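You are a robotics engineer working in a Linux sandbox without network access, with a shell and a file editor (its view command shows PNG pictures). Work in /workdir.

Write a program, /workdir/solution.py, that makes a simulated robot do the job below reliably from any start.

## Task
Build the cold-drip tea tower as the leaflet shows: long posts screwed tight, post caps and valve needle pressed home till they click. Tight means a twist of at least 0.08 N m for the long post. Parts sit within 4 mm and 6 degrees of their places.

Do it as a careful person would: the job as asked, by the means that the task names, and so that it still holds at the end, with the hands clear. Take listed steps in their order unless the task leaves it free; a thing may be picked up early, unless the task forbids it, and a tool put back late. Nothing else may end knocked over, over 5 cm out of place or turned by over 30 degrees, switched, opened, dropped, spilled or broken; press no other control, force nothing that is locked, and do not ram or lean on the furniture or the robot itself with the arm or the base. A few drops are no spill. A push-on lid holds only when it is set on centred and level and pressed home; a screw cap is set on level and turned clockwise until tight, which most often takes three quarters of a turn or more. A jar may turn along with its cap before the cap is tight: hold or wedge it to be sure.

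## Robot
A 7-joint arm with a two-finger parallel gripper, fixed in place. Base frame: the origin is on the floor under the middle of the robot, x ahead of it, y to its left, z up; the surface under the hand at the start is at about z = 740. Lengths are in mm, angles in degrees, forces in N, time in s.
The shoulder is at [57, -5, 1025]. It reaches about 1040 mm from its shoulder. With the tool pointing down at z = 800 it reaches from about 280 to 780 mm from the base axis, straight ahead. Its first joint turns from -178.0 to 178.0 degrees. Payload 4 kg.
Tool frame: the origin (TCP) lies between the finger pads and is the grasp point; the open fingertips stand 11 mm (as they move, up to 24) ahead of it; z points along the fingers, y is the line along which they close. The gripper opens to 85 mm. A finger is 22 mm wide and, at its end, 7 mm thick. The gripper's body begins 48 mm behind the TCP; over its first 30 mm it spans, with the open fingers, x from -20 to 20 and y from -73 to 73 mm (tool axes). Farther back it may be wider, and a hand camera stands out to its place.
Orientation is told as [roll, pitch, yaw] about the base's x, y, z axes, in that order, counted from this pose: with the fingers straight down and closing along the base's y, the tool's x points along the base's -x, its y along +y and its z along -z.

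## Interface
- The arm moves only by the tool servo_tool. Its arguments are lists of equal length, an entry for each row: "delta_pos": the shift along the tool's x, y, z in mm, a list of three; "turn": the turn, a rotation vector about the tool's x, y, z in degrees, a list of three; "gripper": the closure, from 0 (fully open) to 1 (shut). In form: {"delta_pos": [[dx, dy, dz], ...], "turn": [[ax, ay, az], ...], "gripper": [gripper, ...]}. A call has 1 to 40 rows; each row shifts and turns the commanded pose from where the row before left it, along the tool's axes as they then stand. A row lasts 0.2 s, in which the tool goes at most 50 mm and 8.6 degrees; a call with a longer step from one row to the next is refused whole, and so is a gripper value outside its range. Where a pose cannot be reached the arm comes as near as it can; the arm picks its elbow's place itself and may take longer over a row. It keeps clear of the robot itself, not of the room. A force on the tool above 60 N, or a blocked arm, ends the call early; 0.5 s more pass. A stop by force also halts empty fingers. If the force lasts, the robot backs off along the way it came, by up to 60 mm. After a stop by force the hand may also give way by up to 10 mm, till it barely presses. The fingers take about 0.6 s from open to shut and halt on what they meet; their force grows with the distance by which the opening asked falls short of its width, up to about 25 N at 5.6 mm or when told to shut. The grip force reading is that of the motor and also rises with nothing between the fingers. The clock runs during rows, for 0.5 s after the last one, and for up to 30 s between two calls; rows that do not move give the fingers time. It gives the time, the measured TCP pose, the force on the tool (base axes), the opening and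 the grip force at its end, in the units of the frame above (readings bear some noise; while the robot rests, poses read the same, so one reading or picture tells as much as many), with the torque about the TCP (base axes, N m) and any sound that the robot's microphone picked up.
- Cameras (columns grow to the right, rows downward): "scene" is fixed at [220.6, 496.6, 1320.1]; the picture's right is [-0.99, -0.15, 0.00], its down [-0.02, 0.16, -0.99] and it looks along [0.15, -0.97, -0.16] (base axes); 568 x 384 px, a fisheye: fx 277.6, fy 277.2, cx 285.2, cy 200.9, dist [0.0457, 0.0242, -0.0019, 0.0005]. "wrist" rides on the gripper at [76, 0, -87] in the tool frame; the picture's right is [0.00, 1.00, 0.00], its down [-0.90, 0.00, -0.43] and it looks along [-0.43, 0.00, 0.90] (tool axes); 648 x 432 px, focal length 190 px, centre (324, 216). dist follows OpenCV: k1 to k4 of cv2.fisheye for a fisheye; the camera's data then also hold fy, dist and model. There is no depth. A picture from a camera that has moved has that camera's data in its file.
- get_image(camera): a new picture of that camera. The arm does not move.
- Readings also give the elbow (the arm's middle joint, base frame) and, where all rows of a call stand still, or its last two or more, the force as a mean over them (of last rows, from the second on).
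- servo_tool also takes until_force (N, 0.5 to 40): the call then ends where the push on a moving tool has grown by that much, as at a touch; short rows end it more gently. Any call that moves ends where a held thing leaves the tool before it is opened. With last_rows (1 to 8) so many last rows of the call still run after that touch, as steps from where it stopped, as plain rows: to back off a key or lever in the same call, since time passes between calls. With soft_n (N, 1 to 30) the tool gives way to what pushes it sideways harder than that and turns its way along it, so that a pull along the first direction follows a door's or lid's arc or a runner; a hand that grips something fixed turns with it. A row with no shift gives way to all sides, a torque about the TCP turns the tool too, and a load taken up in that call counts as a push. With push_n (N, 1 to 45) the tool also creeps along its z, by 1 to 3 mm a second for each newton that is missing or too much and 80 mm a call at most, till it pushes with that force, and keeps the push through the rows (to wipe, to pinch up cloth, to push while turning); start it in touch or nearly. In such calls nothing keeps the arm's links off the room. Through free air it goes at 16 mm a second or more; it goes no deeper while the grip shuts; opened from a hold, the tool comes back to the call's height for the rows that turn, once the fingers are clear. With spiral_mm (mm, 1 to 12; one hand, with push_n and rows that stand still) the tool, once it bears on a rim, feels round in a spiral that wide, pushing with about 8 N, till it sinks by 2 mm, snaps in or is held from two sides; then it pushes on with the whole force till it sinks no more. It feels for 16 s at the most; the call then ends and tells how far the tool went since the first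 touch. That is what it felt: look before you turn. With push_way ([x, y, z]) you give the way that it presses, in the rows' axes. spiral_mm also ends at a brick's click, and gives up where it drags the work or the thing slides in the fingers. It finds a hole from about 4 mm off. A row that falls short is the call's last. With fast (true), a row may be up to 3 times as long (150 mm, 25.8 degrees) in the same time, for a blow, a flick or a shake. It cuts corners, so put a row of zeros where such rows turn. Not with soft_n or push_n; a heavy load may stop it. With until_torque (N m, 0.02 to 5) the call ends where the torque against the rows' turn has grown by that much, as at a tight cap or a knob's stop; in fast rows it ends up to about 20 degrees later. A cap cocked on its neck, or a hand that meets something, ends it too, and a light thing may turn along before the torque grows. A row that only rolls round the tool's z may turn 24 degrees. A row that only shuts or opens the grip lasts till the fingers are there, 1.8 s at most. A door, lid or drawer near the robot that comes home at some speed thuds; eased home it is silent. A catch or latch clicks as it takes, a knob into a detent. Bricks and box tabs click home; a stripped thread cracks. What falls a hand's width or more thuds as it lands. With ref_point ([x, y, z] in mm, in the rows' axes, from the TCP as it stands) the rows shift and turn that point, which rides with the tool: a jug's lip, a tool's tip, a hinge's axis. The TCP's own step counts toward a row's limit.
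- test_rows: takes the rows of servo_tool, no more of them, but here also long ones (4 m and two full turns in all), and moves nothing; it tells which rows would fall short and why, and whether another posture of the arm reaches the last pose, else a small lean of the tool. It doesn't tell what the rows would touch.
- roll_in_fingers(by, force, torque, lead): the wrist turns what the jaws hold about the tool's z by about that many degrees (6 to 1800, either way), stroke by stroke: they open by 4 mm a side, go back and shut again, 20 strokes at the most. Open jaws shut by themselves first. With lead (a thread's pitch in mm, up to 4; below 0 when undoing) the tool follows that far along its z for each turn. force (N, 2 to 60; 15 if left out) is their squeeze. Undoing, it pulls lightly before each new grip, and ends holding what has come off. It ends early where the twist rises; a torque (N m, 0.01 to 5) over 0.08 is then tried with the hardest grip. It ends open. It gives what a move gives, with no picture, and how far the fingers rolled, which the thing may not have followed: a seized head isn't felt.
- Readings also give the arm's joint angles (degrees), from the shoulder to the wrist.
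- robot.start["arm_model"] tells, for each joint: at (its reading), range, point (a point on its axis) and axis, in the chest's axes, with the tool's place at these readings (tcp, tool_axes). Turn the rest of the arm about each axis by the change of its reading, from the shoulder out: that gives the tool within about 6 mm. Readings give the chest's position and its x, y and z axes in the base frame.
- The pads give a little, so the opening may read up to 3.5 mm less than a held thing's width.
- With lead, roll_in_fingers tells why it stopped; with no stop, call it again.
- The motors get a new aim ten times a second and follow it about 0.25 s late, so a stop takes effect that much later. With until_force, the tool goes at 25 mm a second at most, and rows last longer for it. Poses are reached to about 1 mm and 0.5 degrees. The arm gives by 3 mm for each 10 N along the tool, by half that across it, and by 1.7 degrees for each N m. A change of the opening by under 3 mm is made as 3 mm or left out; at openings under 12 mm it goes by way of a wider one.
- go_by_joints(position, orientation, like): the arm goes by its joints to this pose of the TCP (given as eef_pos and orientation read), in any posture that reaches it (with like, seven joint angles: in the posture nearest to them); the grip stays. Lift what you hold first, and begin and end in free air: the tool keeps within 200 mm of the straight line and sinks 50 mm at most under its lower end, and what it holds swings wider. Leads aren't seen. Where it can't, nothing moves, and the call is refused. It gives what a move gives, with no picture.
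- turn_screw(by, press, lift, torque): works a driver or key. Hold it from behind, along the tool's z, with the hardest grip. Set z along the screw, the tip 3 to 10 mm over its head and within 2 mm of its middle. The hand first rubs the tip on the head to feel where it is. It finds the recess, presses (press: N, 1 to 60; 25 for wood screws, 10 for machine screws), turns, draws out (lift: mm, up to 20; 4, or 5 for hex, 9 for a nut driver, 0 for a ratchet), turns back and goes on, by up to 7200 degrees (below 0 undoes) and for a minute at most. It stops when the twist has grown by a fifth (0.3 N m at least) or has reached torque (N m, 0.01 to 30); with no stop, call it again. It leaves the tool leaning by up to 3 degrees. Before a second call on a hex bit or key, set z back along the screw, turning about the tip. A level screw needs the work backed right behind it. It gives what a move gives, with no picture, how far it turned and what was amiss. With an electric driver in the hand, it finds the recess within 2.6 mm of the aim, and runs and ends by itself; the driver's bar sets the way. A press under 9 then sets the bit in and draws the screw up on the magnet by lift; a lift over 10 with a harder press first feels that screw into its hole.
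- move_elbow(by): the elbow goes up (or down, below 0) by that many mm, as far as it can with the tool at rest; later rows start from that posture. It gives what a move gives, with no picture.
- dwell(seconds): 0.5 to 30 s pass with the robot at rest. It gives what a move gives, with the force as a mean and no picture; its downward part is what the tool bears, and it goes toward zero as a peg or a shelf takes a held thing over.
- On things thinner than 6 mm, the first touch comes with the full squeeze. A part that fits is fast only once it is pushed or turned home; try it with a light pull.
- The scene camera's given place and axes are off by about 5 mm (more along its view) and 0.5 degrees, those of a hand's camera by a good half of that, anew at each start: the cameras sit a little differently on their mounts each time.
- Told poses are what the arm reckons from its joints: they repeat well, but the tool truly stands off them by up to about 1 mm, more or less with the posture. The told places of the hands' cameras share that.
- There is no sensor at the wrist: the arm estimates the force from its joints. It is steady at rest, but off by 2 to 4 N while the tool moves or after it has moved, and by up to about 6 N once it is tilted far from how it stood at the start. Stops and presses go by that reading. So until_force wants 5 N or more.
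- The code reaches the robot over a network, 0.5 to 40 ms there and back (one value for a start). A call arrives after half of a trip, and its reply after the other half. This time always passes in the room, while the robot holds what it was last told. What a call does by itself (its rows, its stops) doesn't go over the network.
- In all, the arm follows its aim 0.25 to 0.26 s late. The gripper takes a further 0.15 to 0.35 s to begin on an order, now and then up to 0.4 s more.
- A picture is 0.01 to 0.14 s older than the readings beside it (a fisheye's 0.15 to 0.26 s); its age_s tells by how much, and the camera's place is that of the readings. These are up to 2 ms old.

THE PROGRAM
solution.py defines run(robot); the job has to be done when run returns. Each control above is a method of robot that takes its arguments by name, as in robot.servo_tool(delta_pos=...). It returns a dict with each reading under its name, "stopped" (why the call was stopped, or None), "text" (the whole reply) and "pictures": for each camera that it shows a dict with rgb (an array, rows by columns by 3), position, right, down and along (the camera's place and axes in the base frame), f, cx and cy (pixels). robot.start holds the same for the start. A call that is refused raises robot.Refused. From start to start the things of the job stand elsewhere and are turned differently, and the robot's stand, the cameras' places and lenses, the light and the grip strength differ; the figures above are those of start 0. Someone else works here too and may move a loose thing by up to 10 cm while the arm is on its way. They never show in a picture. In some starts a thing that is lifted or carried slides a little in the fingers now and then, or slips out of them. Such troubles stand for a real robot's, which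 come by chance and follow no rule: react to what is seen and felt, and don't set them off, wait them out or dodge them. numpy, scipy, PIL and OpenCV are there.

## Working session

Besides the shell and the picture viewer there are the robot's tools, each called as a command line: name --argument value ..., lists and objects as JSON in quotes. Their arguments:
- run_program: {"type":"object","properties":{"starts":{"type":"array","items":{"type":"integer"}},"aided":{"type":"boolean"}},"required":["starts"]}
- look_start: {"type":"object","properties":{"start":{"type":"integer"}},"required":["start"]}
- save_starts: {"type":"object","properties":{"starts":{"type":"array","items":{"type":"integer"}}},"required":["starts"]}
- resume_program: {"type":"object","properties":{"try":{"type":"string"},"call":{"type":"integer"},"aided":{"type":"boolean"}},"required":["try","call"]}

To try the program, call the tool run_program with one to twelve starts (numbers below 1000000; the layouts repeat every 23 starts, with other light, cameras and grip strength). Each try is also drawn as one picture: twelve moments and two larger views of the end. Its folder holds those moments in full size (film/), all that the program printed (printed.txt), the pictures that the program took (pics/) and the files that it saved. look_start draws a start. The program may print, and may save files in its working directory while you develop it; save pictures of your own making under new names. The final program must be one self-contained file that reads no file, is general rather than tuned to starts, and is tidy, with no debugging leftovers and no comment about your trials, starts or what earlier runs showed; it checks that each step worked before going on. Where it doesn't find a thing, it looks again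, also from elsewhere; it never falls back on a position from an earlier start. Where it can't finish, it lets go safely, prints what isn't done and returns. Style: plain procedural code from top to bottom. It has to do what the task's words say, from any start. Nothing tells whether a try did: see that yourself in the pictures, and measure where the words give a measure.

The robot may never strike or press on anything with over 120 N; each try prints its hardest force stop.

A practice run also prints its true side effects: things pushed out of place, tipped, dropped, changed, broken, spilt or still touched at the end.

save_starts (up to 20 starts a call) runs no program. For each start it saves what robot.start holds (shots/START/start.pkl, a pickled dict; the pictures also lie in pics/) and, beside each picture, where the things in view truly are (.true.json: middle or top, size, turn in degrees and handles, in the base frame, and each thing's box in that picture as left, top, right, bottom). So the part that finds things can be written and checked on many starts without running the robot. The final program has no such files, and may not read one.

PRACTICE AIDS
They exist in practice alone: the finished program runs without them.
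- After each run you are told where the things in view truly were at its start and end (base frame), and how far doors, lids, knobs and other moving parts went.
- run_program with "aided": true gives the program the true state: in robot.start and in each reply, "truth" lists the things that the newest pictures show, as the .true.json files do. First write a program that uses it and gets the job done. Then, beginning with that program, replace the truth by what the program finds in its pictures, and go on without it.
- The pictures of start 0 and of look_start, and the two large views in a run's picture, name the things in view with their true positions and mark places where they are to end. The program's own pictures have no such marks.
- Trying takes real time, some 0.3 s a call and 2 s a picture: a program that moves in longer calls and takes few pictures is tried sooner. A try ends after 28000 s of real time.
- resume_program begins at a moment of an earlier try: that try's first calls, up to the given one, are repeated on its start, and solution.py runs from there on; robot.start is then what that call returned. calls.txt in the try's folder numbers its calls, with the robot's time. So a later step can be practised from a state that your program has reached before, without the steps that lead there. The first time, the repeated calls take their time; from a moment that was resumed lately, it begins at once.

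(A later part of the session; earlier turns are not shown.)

```bash
cd /workdir && cat src/c_move.py
```

```text
# ---------------------------------------------------------------- room for the arm

SHOULDER = np.array([60.0, 0.0, 1024.8])
UPPER_ARM, FOREARM, HAND = 420.8, 314.3, 309.5
DOWN = np.diag([1.0, -1.0, -1.0])
UNTURNED = np.diag([-1.0, 1.0, -1.0])
CORNERS = np.array([(x, y, z) for x in (-1, 1) for y in (-1, 1) for z in (-1, 1)])
MOUNT = pose_of([76.35, 0, -86.0], np.array([[0, 1, 0], [-0.9026, 0, -0.4305], [-0.4305, 0, 0.9026]]).T)


class Trouble(Exception):
    """A step did not go as planned."""


def bearing(point):
    return np.degrees(np.arctan2(point[1], point[0] - SHOULDER[0]))


def facing(point, turn=0.0, tilt=0.0):
    """The tool's axes over a point: turn 0 has the camera on the far side, tilt leans the fingers toward it."""
    return turn_by([0, 0, bearing(point) + turn]) @ DOWN @ turn_by([0, tilt, 0])


def arm_terms(tool):
    """A tool pose as bearing, radius, height, turn of the wrist and lean; these blend into smooth paths."""
    point = tool[:3, 3]
    rotation = turn_by([0, 0, -bearing(point)]) @ tool[:3, :3] @ DOWN
    lean = lean_to(rotation[:, 2])
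    turn = yaw_of(turn_by(-lean) @ rotation)
    return np.r_[bearing(point), np.linalg.norm((point - SHOULDER)[:2]), point[2], turn, lean[:2]]


def tools_from(terms):
    terms = np.atleast_2d(terms)
    about = turn_by(terms[:, :1] * UP)
    tools = np.tile(np.eye(4), (len(terms), 1, 1))
    tools[:, :3, :3] = about @ turn_by(np.c_[terms[:, 4:], 0 * terms[:, 0]]) @ turn_by(terms[:, 3:4] * UP) @ DOWN
    tools[:, :3, 3] = about[:, :, 0] * terms[:, 1:2] + [SHOULDER[0], 0, 0] + terms[:, 2:3] * UP
    return tools


def arm_for(tools):
    """For each tool pose, with the elbow up: elbow, wrist, joint angles, and how much reach is to spare.

    Reach counts as used up also where the wrist gets nearly straight, since the arm then loses its sideways aim.
    """
    wrist = tools[:, :3, 3] - HAND * tools[:, :3, 2]
    x, y, z = (wrist - SHOULDER).T
    far = np.linalg.norm(wrist - SHOULDER, axis=1)
    lifted = np.arccos(np.clip((UPPER_ARM ** 2 - FOREARM ** 2 + far ** 2) / (2 * far * UPPER_ARM), -1, 1))
    upper = np.arctan2(np.hypot(x, y), z) - lifted
    bend = np.arccos(np.clip((far ** 2 - UPPER_ARM ** 2 - FOREARM ** 2) / (2 * UPPER_ARM * FOREARM), -1, 1))
    forearm = Rotation.from_euler('ZY', np.c_[np.arctan2(y, x), upper + bend]).as_matrix()
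    hand = forearm.transpose(0, 2, 1) @ tools[:, :3, :3]
    joints = np.degrees(np.c_[np.arctan2(y, x), upper, 0 * x, bend, -np.arctan2(hand[:, 1, 2], hand[:, 0, 2]),
                              np.arccos(np.clip(hand[:, 2, 2], -1, 1)), np.arctan2(hand[:, 2, 1], hand[:, 2, 0])])
    straight = np.minimum(joints[:, 5] - 15, np.hypot(joints[:, 1], joints[:, 5]) - 30)
    spare = np.min([far - 255, 724 - far, 3 * (112 - joints[:, 5]), 3 * straight, 120 - abs(joints[:, 4]),
                    4 * (joints[:, 1] + 2)], axis=0)
    return SimpleNamespace(elbow=wrist - FOREARM * forearm[:, :, 2], wrist=wrist, joints=joints, spare=spare)


def box_points(low, high, gap):
    edges = [np.linspace(a, b, int((b - a) / gap) + 2) for a, b in zip(low, high)]
    grid = np.stack(np.meshgrid(*edges), -1).reshape(-1, 3)
    return grid[(np.isclose(grid, low) | np.isclose(grid, high)).any(1)]


@cache
def shape_points(name, gap=8.0):
    points = []
    for piece in SHAPES[name]:
        for z in np.linspace(piece.z0, piece.z1, int((piece.z1 - piece.z0) / gap) + 2 if piece.r0 else 0):
            radius = np.interp(z, [piece.z0, piece.z1], [piece.r0, piece.r1])
            angle = np.linspace(0, 2 * np.pi, int(2 * np.pi * radius / gap) + 6, endpoint=False)
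            points.append(np.c_[piece.at + radius * np.c_[np.cos(angle), np.sin(angle)], z + 0 * angle])
    return np.concatenate(points)


@cache
def hand_points(opening, gap=9.0):
    """Points all over the hand and its camera, in the tool's frame."""
    boxes = list(gripper_boxes(opening)) + [((57, -17, -120), (102, 17, -79)), ((30, -9, -128), (70, 9, -97)),
                                            ((-61, -19, -122), (-28, 19, -79)), ((30, -47, -172), (85, 47, -140))]
    return np.concatenate([box_points(low, high, gap if high[2] > -85 else 1.6 * gap) for low, high in boxes])


def distance_to_shape(shape, points):
    x, y, z = np.moveaxis(points, -1, 0)
    nearest = np.full(z.shape, np.inf)
    for piece in shape:
        if piece.r0:
            radius = np.hypot(x - piece.at[0], y - piece.at[1])
            side = radius - np.interp(z, [piece.z0, piece.z1], [piece.r0, piece.r1])
            side = np.maximum(side, piece.bore - radius) if piece.bore else side
            height = np.maximum(piece.z0 - z, z - piece.z1)
            outside = np.hypot(np.maximum(side, 0), np.maximum(height, 0))
            nearest = np.minimum(nearest, outside + np.minimum(np.maximum(side, height), 0))
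    return nearest


def distance_to(thing, points):
    local = (points - thing.pose[:3, 3]) @ thing.pose[:3, :3]
    if thing.name not in SHAPES:
        beyond = abs(local) - thing.half_size
        return np.linalg.norm(np.maximum(beyond, 0), axis=-1) + np.minimum(beyond.max(-1), 0)
    return distance_to_shape(SHAPES[thing.name], local)


def bounds_of(thing):
    points = carried(thing.pose, shape_points(thing.name) if thing.name in SHAPES else CORNERS * thing.half_size)
    return points.min(0), points.max(0)


def room(tools, points, obstacles, enough=30.0):
    """The free room round the arm, and round the points that ride on the tool, at each of the tool's poses."""
    arm = arm_for(tools)
    flange = tools[:, :3, 3] - 170 * tools[:, :3, 2]
    ends = np.stack([np.tile(SHOULDER, (len(tools), 1)), arm.elbow, arm.wrist, flange], 1)
    along = np.linspace(0, 1, 12)[:, None]
    clouds = [((1 - along) * ends[:, k, None] + along * ends[:, k + 1, None], thickness)
              for k, thickness in enumerate((65, 60, 47))]
    clouds.append((points @ tools[:, :3, :3].transpose(0, 2, 1) + tools[:, None, :3, 3], 0))
    bounds = np.array([bounds_of(thing) for thing in obstacles]).reshape(-1, 2, 3)
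    free = np.full(len(tools), enough)
    for cloud, thickness in clouds:
        axes = np.ascontiguousarray(cloud.reshape(-1, 3).T)
        lows, highs = bounds[:, 0] - enough - thickness, bounds[:, 1] + enough + thickness
        for k in np.flatnonzero(((lows < axes.max(1)) & (highs > axes.min(1))).all(1)):
            near = np.flatnonzero(((axes > lows[k, :, None]) & (axes < highs[k, :, None])).all(0))
            np.minimum.at(free, near // cloud.shape[1], distance_to(obstacles[k], axes[:, near].T) - thickness)
    return free


def missing():
    counts = {name: count - sum(thing.name == name for thing in state.things) for name, count in KIT.items()}
    return {name: count for name, count in counts.items() if count > 0}


def safe_height():
    """The height over which the hand clears all loose parts, also a missing one that stands on something."""
    return TABLE + max([112] + [height_of(name) + 35 for name in missing()])


def obstacles_but(*spared):
    return [thing for thing in state.things + state.fixtures
            if thing is not state.held and not any(thing is other for other in spared)]


def blend(first, last, step=25.0):
    """Tool poses on the way between two sets of arm terms, about a step apart."""
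    change = abs(last - first)
    length = max(np.linalg.norm([np.radians(change[0]) * max(first[1], last[1]), *change[1:3]]),
                 5.6 * (abs(last[0] + last[3] - first[0] - first[3]) + np.linalg.norm(change[4:])))
    return tools_from(np.linspace(first, last, int(length / step) + 2)[1:])


def raised(terms, height):
    """The terms at another height, drawn in or pushed out as far as the reach asks."""
    options = np.tile(terms, (61, 1))
    options[:, 1] += np.r_[0, np.outer(np.arange(5, 155, 5), [-1, 1]).ravel()]
    options[:, 2] = height
    return options[np.argmax(arm_for(tools_from(options)).spare > 0)]


def riding_points():
    """Points all over the hand and its load, in the tool's frame."""
    points = hand_points(state.opening, 14.0)
    return np.r_[points, carried(state.in_hand, shape_points(state.held.name, 12.0))] if state.held else points


def plan_route(start, goal):
    """Up, across and down, no higher than it takes to keep the hand and its load well clear."""
    points, obstacles = riding_points(), obstacles_but() + state.maybe_there
    ends = room(tools_from([start, goal]), points, obstacles)
    if ends[1] < 2: note('  tight goal', ends)  # dev
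    if ends[1] < -3:
        raise Trouble('something stands where the hand should go')
    least_spare = min(-8, arm_for(tools_from(start)).spare[0] - 3)

    def clear(first, last, wanted):
        tools = blend(first, last)
        return arm_for(tools).spare.min() > least_spare and room(tools, points, obstacles).min() >= wanted

    def high(terms):
        return carried(tools_from(terms)[0], points)[:, 2].min() > safe_height() - 4

    def straight_up(terms, wanted):
        stops = [terms]
        for height in np.arange(terms[2] + 30, 1280, 30):
            higher = raised(terms, height)
            if not clear(stops[-1], higher, wanted):
                break
            stops.append(higher)
        return stops

    def aslant(terms, wanted):
        random = np.random.default_rng(0)
        options = terms + random.uniform([-16, -150, 30, 0, 0, 0], [16, 150, 280, 0, 0, 0], (80, 6))
        options[:, 4:] *= random.uniform(0, 1, (80, 1))
        good = (option for option in options if high(option) and clear(terms, option, wanted))
        return list(itertools.islice(good, 6))

    for wanted, straight in ((25, True), (12, True), (12, False), (4, True), (4, False)):
        stops = []
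        for terms, free in zip((start, goal), ends):
            least = min(wanted, free - 1.5)
            above = straight_up(terms, least)[int(free < wanted):] + ([] if straight else aslant(terms, least))
            stops.append(list(filter(high, above)))
        pairs = [(a, b) for a in stops[0] for b in stops[1]
                 if abs(a[2] - b[2]) <= 15 or a is stops[0][0] or b is stops[1][0] or not straight]
        for first, last in sorted(pairs, key=lambda pair: pair[0][2] + pair[1][2])[:150]:
            if clear(first, last, wanted):
                return [start, first, last, goal]
    raise Trouble('there is no clear way for the arm')


# ---------------------------------------------------------------- moving

def take(reply):
    state.reply = reply
    rotation = Rotation.from_euler('xyz', reply['orientation'], degrees=True).as_matrix() @ UNTURNED
    state.tool = pose_of(reply['eef_pos'], rotation)
    state.opening = reply['gripper_width']
    state.fast |= any('heard' in line and 'snap' in line for line in reply['text'].splitlines())
    heard(reply)  # dev
    return reply


def held_pose():
    return state.tool @ state.in_hand


def release():
    part = state.held
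    part.pose, state.held = held_pose(), None
    set_opening(max(GRIPS[part.name][1] + 8, state.opening + 6))
    return part


def forget(thing):
    """Marks a thing as missing; the search for it will begin where it was last."""
    state.things = [other for other in state.things if other is not thing]
    state.last_seen = thing.pose


def check_hold(width):
    """Checks that the fingers still hold the part at the width that they had; a post may have slid down to its pin.

    After a slip the fingers open, since the part may have come to stand between them.
    """
    part = state.held
    if 'left the tool' in (state.reply['stopped'] or '') or state.opening < 3:
        forget(release())
        raise Trouble(f'the {part.name} slipped out of the fingers')
    if state.opening < width - 4:
        tips = carried(np.linalg.inv(state.in_hand), finger_reach(width) * UP)[2]
        slides = [piece.z0 + 2 - tips for piece in SHAPES[part.name]
                  if piece.z0 > tips and 2 * piece.r0 < state.opening + 3]
        state.in_hand = state.in_hand @ pose_of(-min(slides, default=0) * UP)
        note('NOTE slid to', state.opening)


def follow(tools, settle=0, **guard):
    """Takes the tool through the poses, one row each. Tells whether it got to the end without a stop."""
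    tools = np.array([state.tool, *tools] + [tools[-1]] * settle)
    steps = np.linalg.inv(tools[:-1]) @ tools[1:]
    for first in range(0, len(steps), 40):
        rows, width = steps[first:first + 40], state.opening
        reply = take(state.robot.servo_tool(delta_pos=rows[:, :3, 3].tolist(), turn=turn_of(rows[:, :3, :3]).tolist(),
                                            gripper=[state.closure] * len(rows), **guard))
        if state.held:
            check_hold(width)
        if reply['stopped']:
            return False
    return True


def line_to(goal, step):
    shift, turn = goal[:3, 3] - state.tool[:3, 3], turn_of(goal[:3, :3] @ state.tool[:3, :3].T)
    count = int(max(np.linalg.norm(shift) / step, np.linalg.norm(turn) / min(8, step))) + 1
    return [pose_of(state.tool[:3, 3] + part * shift, turn_by(part * turn) @ state.tool[:3, :3])
            for part in np.linspace(0, 1, count + 1)[1:]]


def follow_far(tools, **guard):
    """Follows a long way. The elbow is put up where it strays so far that it comes low or a joint might swing over."""
    nearly_straight = arm_for(np.array(tools)).joints[:, 5].min() < 33
    rows = 5 if nearly_straight else 7 if min(lean_of(tool) for tool in tools) < 150 else len(tools)
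    for first in range(0, len(tools), rows):
        if not follow(tools[first:first + rows], settle=1, **guard):
            return False
        aside = arm_for(state.tool[None]).elbow[0] - state.reply['elbow']
        joints = state.reply['joint angles']
        allowed = 40 if joints[5] < 26 else 100 if state.reply['elbow'][2] < 1230 or abs(joints[2]) > 45 else np.inf
        if np.linalg.norm(aside) > allowed:
            take(state.robot.move_elbow(by=aside[2] + 10))
            note('  elbow', aside, arm_for(state.tool[None]).elbow[0] - state.reply['elbow'], joints, state.reply['joint angles'])
    return True


def go_through(tools):
    """Moves through free air; once the arm has bumped into something, it feels its way for the rest of the step."""
    if not follow_far(tools, **({'until_force': 15} if state.bumped else {})):
        state.bumped = True
        raise Trouble('the arm was stopped: ' + state.reply['stopped'])
    if np.linalg.norm((state.tool - tools[-1])[:3, 3]) > 20:
        raise Trouble('the arm fell short of its goal')


def move(goal, step=20.0):
    go_through(line_to(goal, step))


def move_by(shift, step=20.0):
    move(shifted(state.tool, shift), step)


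def feel_to(goal, force=6.0, step=1.5):
    """Moves slowly toward the goal till the tool meets something. Tells whether it did."""
    return not follow(line_to(goal, step), until_force=force)


def go_by_joints(tool, like=None):
    """Goes to the pose in a posture like the given one, or else in the posture that all plans assume."""
    orientation = Rotation.from_matrix(tool[:3, :3] @ UNTURNED).as_euler('xyz', degrees=True)
    like = like or arm_for(tool[None]).joints[0].tolist()
    take(state.robot.go_by_joints(position=tool[:3, 3].tolist(), orientation=orientation.tolist(), like=like))
    if state.held:
        check_hold(state.opening)


def route_to(goal):
    """The tool's poses along a clear way to the goal."""
    start = arm_terms(state.tool)
    last_joint = state.reply['joint angles'][6]
    start[3] = last_joint + wrapped(start[3] - last_joint)
    stops = plan_route(start, arm_terms(goal))
    return [tool for first, last in zip(stops, stops[1:]) if first is not last
            for tool in blend(first, last, 30.0 if state.held else 44.0)]


def untwist_arm():
    """Brings back a shoulder or wrist that has swung over to its other side.

    High up, with the upper arm upright and the hand almost in line with the forearm, both turn round in little room.
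    """
    note('UNTWIST', state.reply['joint angles'])
    drawn_in, ahead = tools_from([[bearing(state.tool[:3, 3]), 400, 1200, 0, 0, 0], [0, 400, 1200, 0, 0, 0]])
    bent_down, bent_up = tools_from([[0, 620, 1240, 0, 0, -63], [0, 645, 1400, 0, 0, -95]])
    follow(route_to(drawn_in)[:40])
    try:
        for tool in (drawn_in, bent_down):
            go_by_joints(tool, state.reply['joint angles'])
        tool, bend = (bent_down, 15) if state.reply['joint angles'][5] > 0 else (bent_up, -15)
        go_by_joints(tool, [0, 5, 0, 96, 0, bend, 0])
    except state.robot.Refused as refusal:
        print('Trouble:', refusal)
    move(ahead)


def travel(goal, opening=None):
    """Goes to the goal by a clear way, and there opens the fingers if asked."""
    if state.reply['joint angles'][1] < -8 or state.reply['joint angles'][5] < 0:
        untwist_arm()
    go_through(route_to(goal))
    if opening is not None:
        set_opening(opening)


def set_opening(opening):
    state.closure = float(np.clip(1 - opening / 85, 0, 1))
    follow([state.tool])


def look():
    """A picture from the wrist; the camera's place also tells the tool's more finely than the readings do."""
    view = view_of(state.robot.get_image(camera='wrist')['pictures']['wrist'], None, state.opening)
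    view.tool = state.tool = view.told @ np.linalg.inv(MOUNT)
    return view


def box(name, pose, half_size):
    return SimpleNamespace(name=name, pose=pose, half_size=np.array(half_size, float))


def begin_step(done):
    """A step's part is fast once it has clicked or been screwed down."""
    state.done, state.setbacks, state.fast, state.bumped = done, 0, False, False


def begin(robot):
    state.robot, state.mount, state.closure = robot, np.zeros(7), 0.0
    state.things, state.first_views, state.maybe_there, state.held = [], [], [], None
    begin_step(0)
    state.fixtures = [box('table', pose_of([600, 0, TABLE - 50]), [2000, 2000, 50])]
    take(robot.start)


def straighten_arm():
    """Brings the arm into the posture that all plans assume: elbow up and last joint in the middle of its range."""
    move_by([0, 0, max(1050 - state.tool[2, 3], 0)])
    take(state.robot.move_elbow(by=300))
    go_by_joints(tools_from(raised(arm_terms(state.tool) * [1, 1, 1, 0, 0, 0], 1050))[0])
```

```bash
cd /workdir && cat src/g_work.py; cat dev/build.py; ls dev
```

```text
# ---------------------------------------------------------------- taking a part

def grip_on(part, way):
    return part.pose @ standing(0, 0, 0, way.spin) @ np.linalg.inv(way.hold)


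def take_hold(part, way):
    """Comes down over the part, looking twice, and shuts the fingers on it."""
    def give_up(reason):
        set_opening(way.opening)
        move(shifted(grip_on(part, way), [0, 0, way.rise]), 10.0)
        forget(part)
        raise Trouble(reason)

    travel(shifted(grip_on(part, way), [0, 0, way.rise]), way.opening)
    view = look()
    before = part.pose  # dev
    pose = spotted(view, part, 4)
    gone = [thing for thing in gone_from(view, part.pose[:3, 3]) if thing is not part] + [part] * (pose is None)
    if gone:
        note('gone', [thing.name for thing in gone])
        for thing in gone:
            forget(thing)
        raise Trouble(f'the {gone[0].name} is not where it was')
    part.pose = pose
    note('  hover', (pose - before)[:3, 3])
    move(shifted(grip_on(part, way), [0, 0, way.rise - 8]))
    if not follow_far(line_to(grip_on(part, way), 5.0), until_force=9):
        if (state.tool - grip_on(part, way))[2, 3] > 2.5:
            give_up('the fingers met something')
        move_by([0, 0, 0.8])
        part.pose = pose = shifted(pose, [0, 0, (state.tool - grip_on(part, way))[2, 3]])
    on_side = 10 < lean_of(pose) < 170
    spread = [1.5, 1.5, 0, 0, 0, 1.5 if on_side or part.name == 'ring' else 0]
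    view = look()
    pose, share = fit([view], part.name, pose, spread, pose_of(state.tool[:3, 3]) if on_side else None, covers_of(part))
    note('  close', (pose - part.pose)[:3, 3], share, 'off', step_between(state.tool, grip_on(part, way), state.tool))
    if not shows(share, 0.22):
        give_up(f'the {part.name} is not where it was')
    part.pose = pose
    if abs(state.tool - grip_on(part, way))[:3, 3].max() > 0.7:
        move_by((grip_on(part, way) - state.tool)[:3, 3])
    tips = carried(state.tool, [[x, 0, finger_reach(0)] for x in (-11, 11)])[:, 2].min()
    if GRIPS[part.name][1] < 10 and tips < TABLE + 4.5:  # a thin rod holds only if the fingertips touch the table
        feel_to(shifted(state.tool, [0, 0, TABLE - 1.5 - tips]), 5, 0.5)
        note('  felt', tips - TABLE, state.reply['eef_pos'], state.reply['wrist_force'], bool(state.reply['stopped']))
    set_opening(0)
    note('  width', state.opening)
    if not -4 < state.opening - GRIPS[part.name][1] < (6 if part.name == 'cap' else 2):
        give_up('the fingers missed the ' + part.name)
    found = np.linalg.inv(state.tool) @ part.pose @ standing(0, 0, 0, way.spin)
    pads = pose_of([0, 0, finger_reach(state.opening)])
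    step = step_between(way.hold, found, pads) * [1, 0, 1, 0, 1, 0]  # the pads centre the part and set it straight
    state.held = part
    state.in_hand = state.as_taken = nudged(way.hold, step, pads)
    note('  in hand', step)


def measure_in_hand(view, jammed=False):
    """Finds how the held part sits between the pads; it may have slid down, swung, or been pushed up in a jam."""
    name, expected = state.held.name, held_pose()
    downward = turn_by([0, np.degrees(np.arctan2(-state.tool[2, 0], -state.tool[2, 2])), 0])
    pads = state.tool @ pose_of([0, 0, finger_reach(state.opening) - 4], downward)
    ring, was_fallen = name == 'ring', lean_of(state.held.pose) > 15

    def doubt(steps):
        aside, slide = np.linalg.norm(steps[..., :2], axis=-1), steps[..., 2]
        swing = np.minimum(abs(steps[..., 4]) * (0.008 if jammed or was_fallen else 0.03), 0.12 + 0.004 * abs(slide))
        return 0.012 * aside + 0.001 * abs(slide) + 0.03 * np.maximum(-slide - 1, 0) * (not jammed) + swing

    starts = []
    for slide in np.arange(-6 if jammed else 0, min(31, height_of(name) - (0 if was_fallen else GRIPS[name][0])), 6):
        steps = grid_steps({0: span(2, 1), 2: span(3, 0.5) + slide, 4: span(15, 0.75)})
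        middle = pose_of(slide * pads[:3, 2])
        moves = moves_in(pads, steps)
        scores = outline_scores([view], name, middle @ expected, moves @ np.linalg.inv(middle)) - doubt(steps)
        starts.append((scores.max(), moves[scores.argmax()] @ expected))
    firm = [0.4, 1.3, 0.4, 0.3, 0.3, 0.7] if ring else [0.4, 0.3, 0.4, 0.15, 0.3, 0]
    loose = [0.8, 1.4, 10, 0.7, 2, 4] if ring else [0.8, 0.4, 10, 0.2, 2, 0]
    fits = [fit([view], name, expected, firm, pads, windows=(2, 1.5, 1, 1))]
    fits += [fit([view], name, expected, loose, pads, windows=(1.5, 1, 1), first=start)
             for _, start in sorted(starts, key=lambda pair: -pair[0])[:4]]
    merits = [share - doubt(step_between(expected, pose, pads)) - 0.05 * (k > 0)
              for k, (pose, share) in enumerate(fits)]
    pose, share = fits[int(np.argmax(merits))]
    k = 1 + int(np.argmax(merits[1:]))  # dev
    note('  held', step_between(expected, fits[0][0], pads), fits[0][1], 'free', step_between(expected, fits[k][0], pads), fits[k][1])
    if np.argmax(merits): note('    SLID')  # dev
    state.in_hand = np.linalg.inv(state.tool) @ pose
    return share


# ---------------------------------------------------------------- setting a part in its seat

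# The aims that are tried in turn, as shifts along and across the fingers and as turns; they spread after setbacks.
ASIDES = [(0, 0, 0), (0, 0, 0), (1.2, 0, 0), (-1.2, 0, 0), (0, 1, 0), (0, -1, 0), (0, 0, 1), (0, 0, -1)]


def tower():
    return [thing for thing in state.things if thing.built]


def shift_tower(step, frame):
    for part in tower():
        part.pose = nudged(part.pose, step, frame)


def measure_tower(view, parts, height, spread=1.5, windows=(3, 2, 1.5, 1, 1)):
    """Corrects the tower's place and turn, as seen at the height, by some of its parts. Tells whether they showed."""
    frame = pose_of([*state.base.pose[:2, 3], height])
    bodies, spreads = [(part.name, part.pose) for part in parts], np.array([spread, spread, 0.8, 0.2, 0.2, 0.5])
    step, share = fit_together([view], bodies, spreads, frame, covers_near(frame[:3, 3]), windows)
    note('  tower', step, share)
    if shows(share, 0.4):
        shift_tower(step * [1, 1, 0, 0, 0, 1], frame)
    return shows(share, 0.4)


def find_tower():
    """Looks for the base anew; what is built on it has gone along with it, and the posts tell its turn."""
    base = state.base
    for pictures in (lambda: look_round(base.pose[:3, 3]), sweep):
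        views = pictures()
        for found in find_parts(views, {'base': 1}, area_round(base.pose[:3, 3], 260), least=0.3):
            note('tower found', P6(found.pose), P6(base.pose))
            shift_tower(np.r_[(found.pose - base.pose)[:2, 3], 0, 0, 0, 0], np.eye(4))
            marks = [('base marks', base.pose)] + [(part.name, part.pose) for part in tower() if part.name in POSTS]
            frame = pose_of(base.pose[:3, 3])
            turns = grid_steps({5: span(60, 1.5)})
            scores = [sum(outline_scores(views, name, nudged(pose, turn, frame), np.eye(4)[None])[0]
                          for name, pose in marks) for turn in turns]
            shift_tower(turns[np.argmax(scores)], frame)
            note('tower turned', P6(base.pose))
            return
    raise Trouble('the base is not in sight')


def planned_seat(step):
    x, y = (0, 0) if step.place is None else POST_PLACES[step.place]
    base = state.base.pose
    return standing(*carried(base, [x, y, step.height]), yaw_of(base))


def bearer_of(step):
    bearers = [part for part in tower() if part.name == step.bearer]
    return min(bearers, key=lambda part: np.linalg.norm((part.pose - planned_seat(step))[:3, 3]))


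def seat_of(step):
    """Where the step's part is to end; a glass that bears it has some play."""
    seat, bearer = planned_seat(step), bearer_of(step)
    if bearer.name in GLASSES:
        seat[:2, 3] = bearer.pose[:2, 3]
    return seat


def measure_glass(view, glass):
    """Finds where a built glass stands within its play; it keeps near its known place unless another fits better."""
    covers, on_axis = covers_of(glass), standing(*state.base.pose[:2, 3], glass.pose[2, 3])
    other, _ = search([view], glass.name, on_axis, {0: span(2.5, 0.5), 1: span(2.5, 0.5)}, covers=covers)
    near, far = (fit([view], glass.name, start, [0.4, 0.4, 0, 0, 0, 0], covers=covers, windows=(1.5, 1, 1))
                 for start in (glass.pose, other))
    pose, share = far if far[1] > near[1] + 0.05 else near
    note('  bearer', (near[0] - glass.pose)[:2, 3], near[1], (far[0] - glass.pose)[:2, 3], far[1], 'FAR' * (pose is far[0]))
    if share > 0.35:
        glass.pose = pose


def measure_seat(view, step):
    """Measures the tower near the seat, then a ring's posts or a bearing glass alone. Tells whether it showed."""
    rim = seat_of(step)[:3, 3] + step.depth * UP
    parts = sorted(tower(), key=lambda part: distance_to(part, rim[None])[0])
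    if not measure_tower(view, parts[:6] + [part for part in parts[6:] if part.name in ('base', 'ring')], rim[2]):
        return False
    bearer = bearer_of(step)
    if step.name == 'ring':
        measure_tower(view, [part for part in parts if part.name == step.bearer], rim[2], 0.6, (1.5, 1, 1))
    elif bearer.name in GLASSES:
        measure_glass(view, bearer)
    return True


def sight_seat(step, part, hold):
    """Measures a seat that the held part will hide: with the empty hand, from the pose in which it will come back."""
    for _ in range(3):
        _, spin = plan_leave(step.name, seat_of(step), hold, step.over, obstacles_but(part))
        travel(seat_of(step) @ standing(0, 0, step.over, spin) @ np.linalg.inv(hold))
        if measure_seat(look(), step):
            return
        find_tower()
    raise Trouble('the tower cannot be measured')


def tool_for(seat, above=0.0):
    return shifted(seat, [0, 0, above]) @ np.linalg.inv(state.in_hand)


def turn_at(seat, over, short):
    """The held part's turn about its axis that leaves the hand most room at the seat, or else a little short of it."""
    for above in np.arange(0, short + 0.1, 2.5):
        merit, spin = plan_leave(state.held.name, shifted(seat, above * UP), state.in_hand, over, obstacles_but(),
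                                 margin=-1.5)
        if merit > -np.inf:
            return standing(0, 0, 0, spin)
    raise Trouble(f'the hand has no room to set the {state.held.name} down')


def lower(seat, depth):
    """Lowers the held part under a force guard, slowly where it passes the rim at the depth over its seat.

    The aim is corrected on the way, by ever less, since each reading has its scatter. Tells how far short it stopped.
    """
    stages = (depth + 11, 4, 1), (depth + 7, 4, 0.5), (depth + 3, 4, 0.33), (depth - 4, 1, 0), (5, 2.5, 0), (-32, 1, 0)
    for above, step, gain in stages:
        foot = pose_of(held_pose()[:3, 3])
        way = step_between(held_pose(), shifted(seat, above * UP), foot) * [gain, gain, 1, gain, gain, gain]
        if way[2] < -1 and feel_to(nudged(state.tool, way, foot), 6, step):
            break
        if gain == 0.33: note('    at', above, step_between(tool_for(seat, above), state.tool, pose_of(held_pose()[:3, 3])))  # dev
    short = held_pose()[2, 3] - seat[2, 3]
    note('    short', short, (held_pose() - seat)[:2, 3], state.reply['wrist_force'], state.reply['torque'])
    if short < -4:  # the part sits higher in the fingers than it seemed, maybe just as it was taken
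        state.in_hand = np.linalg.inv(state.tool) @ shifted(held_pose(), -short * UP)
        if abs((state.tool @ state.as_taken - seat)[2, 3]) < 2:
            return 0.0
    return short


def line_up(step, turn, jammed):
    """Looks and moves till the held part hangs upright over its seat. Gives its turn about its axis."""
    for _ in range(5):
        view, before = look(), state.in_hand
        if not shows(measure_in_hand(view, jammed), 0.2):
            raise Trouble(f'the {step.name} does not sit well in the fingers')
        found = step.hidden or measure_seat(view, step)
        if not found:
            find_tower()
        if not found or abs(step_between(before, state.in_hand, before)).max() > 2:
            turn = turn_at(seat_of(step), step.over, step.left)
        goal = tool_for(seat_of(step) @ turn, step.over)
        off = abs(step_between(state.tool, goal, state.tool))
        if off[3:].max() > 20 or off[:3].max() > 25:
            travel(goal)
        elif off[3:].max() > 0.55 or off[:3].max() > 4:
            move(goal)
        if found and off[3:].max() < 1.5 and off[:3].max() < 4:
            return turn
    raise Trouble(f'the {step.name} cannot be lined up')


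def set_in(step):
    """Brings the held part over its seat and lowers it in; where it meets the rim, it looks again and aims anew."""
    turn = turn_at(seat_of(step), step.over, step.left)
    travel(tool_for(seat_of(step) @ turn, step.over))
    for attempt, (x, y, yaw) in enumerate(ASIDES[:8 if step.name == 'ring' else 6]):
        turn = line_up(step, turn, attempt > 0)
        aside = turn_by([0, 0, yaw_of(state.tool) + 45 * state.setbacks]) @ [x, y, 0] * (1 + state.setbacks % 3 / 2)
        aim = shifted(seat_of(step) @ turn @ standing(0, 0, 0, yaw), aside)
        hanging = state.reply['wrist_force'][2]
        if -4 < lower(aim, step.depth) < (7 if step.left else 2) or state.fast:
            return
        move_by([0, 0, 4], 2.0)
        if state.reply['wrist_force'][2] < hanging - 7.5:  # it sticks, so it is in; a harder pull would lift the tower
            return move_by([0, 0, -4], 2.0)
        move_by([0, 0, seat_of(step)[2, 3] + step.over - held_pose()[2, 3]], 10.0)
    raise Trouble(f'the {step.name} does not go into its seat')


def centre_in_seat(step):
    """Draws the held part to the tower's axis, since its play and that of the glass under it would add up."""
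    off = (planned_seat(step) - held_pose())[:3, 3] * [1, 1, 0]
    if np.linalg.norm(off) > 1:
        move_by(off, 0.5)
        note('  centred', off, (planned_seat(step) - held_pose())[:2, 3], state.reply['wrist_force'])


def draw_back(part):
    rise = rise_over(part.name, part.pose, np.linalg.inv(state.tool) @ part.pose)
    move_by([0, 0, 10], 5.0)
    move_by([0, 0, rise - 10])


def set_down(spot):
    """Puts the held part on the table or into the hole that it came from."""
    depth = 3 + (RACK_TOP - RACK_FLOOR) * (state.held.name in RACKED and lean_of(spot) < 15)
    spot = spot @ turn_at(spot, depth + 16, 10)
    travel(tool_for(spot, depth + 16))
    measure_in_hand(look(), True)
    for x, y, _ in ASIDES[1:6] if depth > 3 else ASIDES[:1]:
        move(tool_for(spot, depth + 16), 5.0)
        short = lower(shifted(spot, [x, y, 0]), depth)
        if short < 12:
            break
    part = release()
    draw_back(part)
    part.pose = shifted(spot, (part.pose - spot)[:3, 3] * [1, 1, 0])
    if abs(short) > 3.5 or part.name == 'cap' or min(abs(lean_of(spot) - tilt) for tilt in (0, *RESTS[part.name])) > 1:
        forget(part)


def screw_tight():
    """Turns the held post till the twist tells that it is tight, and lets go of it."""
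    part, state.held = state.held, None
    for _ in range(4):
        reply = take(state.robot.roll_in_fingers(by=1500, force=30, torque=0.15, lead=1.0))
        note('  roll', reply['eef_pos'], reply['stopped'], reply['text'].split('\n')[-4:])
        state.closure = 1 - state.opening / 85
        state.fast |= 'torque asked' in (reply['stopped'] or '')
        if state.fast:
            break
    draw_back(part)


def press(way, force):
    """Pushes down by the way or up to the force, then takes the load off again."""
    feel_to(shifted(state.tool, [0, 0, -way]), force, 0.7)
    note('  pressed', state.reply['eef_pos'], state.reply['wrist_force'], state.fast)
    for _ in range(3):
        if state.reply['wrist_force'][2] > 7:
            move_by([0, 0, 0.2 * state.reply['wrist_force'][2]], 3.0)
    note('  eased', state.reply['eef_pos'], state.reply['wrist_force'], state.fast)


def press_with_fingertips(part, force):
    top = carried(part.pose, [0, 0, height_of(part.name)])
    set_opening(0)
    goal = pose_of(top + (finger_reach(0) + 12) * UP, facing(top, arm_terms(state.tool)[3]))
    travel(goal)
    if feel_to(shifted(state.tool, [0, 0, -22])):
        press(20, force)
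    move_by([0, 0, 25], 8.0)


def check_seated(part, step):
    """Looks whether the part sits in its seat, in doubt from all sides; if so, it counts as built."""
    left = part.pose = standing(*part.pose[:2, 3], seat_of(step)[2, 3], yaw_of(part.pose))
    spread = [0.8, 0.8, 0, 0, 0, float(part.name == 'ring')]
    for least in (0.45, 0.35):
        views = [look()] if least > 0.4 else look_round(middle_of(part.name, left))
        for view in views:
            measure_seat(view, step)
        starts = left, shifted(left, (seat_of(step) - left)[:3, 3])
        pose, share = best_of(fit(views, part.name, start, spread, covers=covers_of(part), windows=(2, 1.5, 1, 1))
                              for start in starts)
        note('  seated', (pose - left)[:2, 3], share, 'off seat', (pose - seat_of(step))[:2, 3])
        if shows(share, least) and np.linalg.norm((pose - seat_of(step))[:2, 3]) < 3.8:
            part.pose, part.built = seat_of(step) if part.name in SNUG else pose, True
            return
    forget(part)
    raise Trouble(f'the {part.name} does not sit in its seat')
# build.py [dev|final] [run step]
import sys,glob,pickle,zlib,base64,re
src=''.join(open(f).read() for f in sorted(glob.glob('/workdir/src/*.py')))
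if sys.argv[1]=='dev':
    dev=open('/workdir/dev/z_dev.py').read()
    if len(sys.argv)>2:
        b=open(glob.glob(f'/workdir/runs/{sys.argv[2]}*/ck_{int(sys.argv[3]):02d}.pkl')[0],'rb').read()
        dev=dev.replace('RESUME = None','RESUME = %r'%base64.b64encode(zlib.compress(b)).decode());print('resume at call',pickle.loads(b)[0])
    import os
    if os.environ.get('DROP'): dev=dev.replace('DROP_STEPS = 0.0, 0, None','DROP_STEPS = '+os.environ['DROP'])
    if os.environ.get('EXTRA'): dev=dev.replace('pass  # EXTRA',os.environ['EXTRA'])
    src+=dev
else:
    src=src.replace("    if not restore():  # dev\n            straighten_arm()\n            survey()","    straighten_arm()\n        survey()")
    src=''.join(l for l in src.splitlines(True) if not l.rstrip().endswith('# dev') and not l.lstrip().startswith('note('))
compile(src,'solution.py','exec')
open('/workdir/solution.py','w').write(src)
J.py
L.py
M.py
build.py
cache_014_start23.pkl
cache_014_start24.pkl
cache_014_start26.pkl
cache_014_start27.pkl
cache_014_start28.pkl
cache_014_start31.pkl
cache_014_start32.pkl
cache_014_start33.pkl
cache_014_start34.pkl
cache_014_start39.pkl
cache_014_start41.pkl
crop.py
e.py
e1.py
ends.py
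exp.py
fall.py
geo.py
hand.py
held.py
k2.npy
kin.py
leaf.py
lib0.py
lint.py
m1.py
m2.py
m3.py
meas.py
mkheld.py
mont.py
o1.py
o2.py
off.py
p1.py
p2.py
plan.py
q.py
q2.py
s1.py
s2.py
s3.py
s4.py
s5.py
s6.py
sub.py
t1.py
t2.py
t3.py
top.py
tr.py
visits.py
x_needle.py
z_dev.py
```

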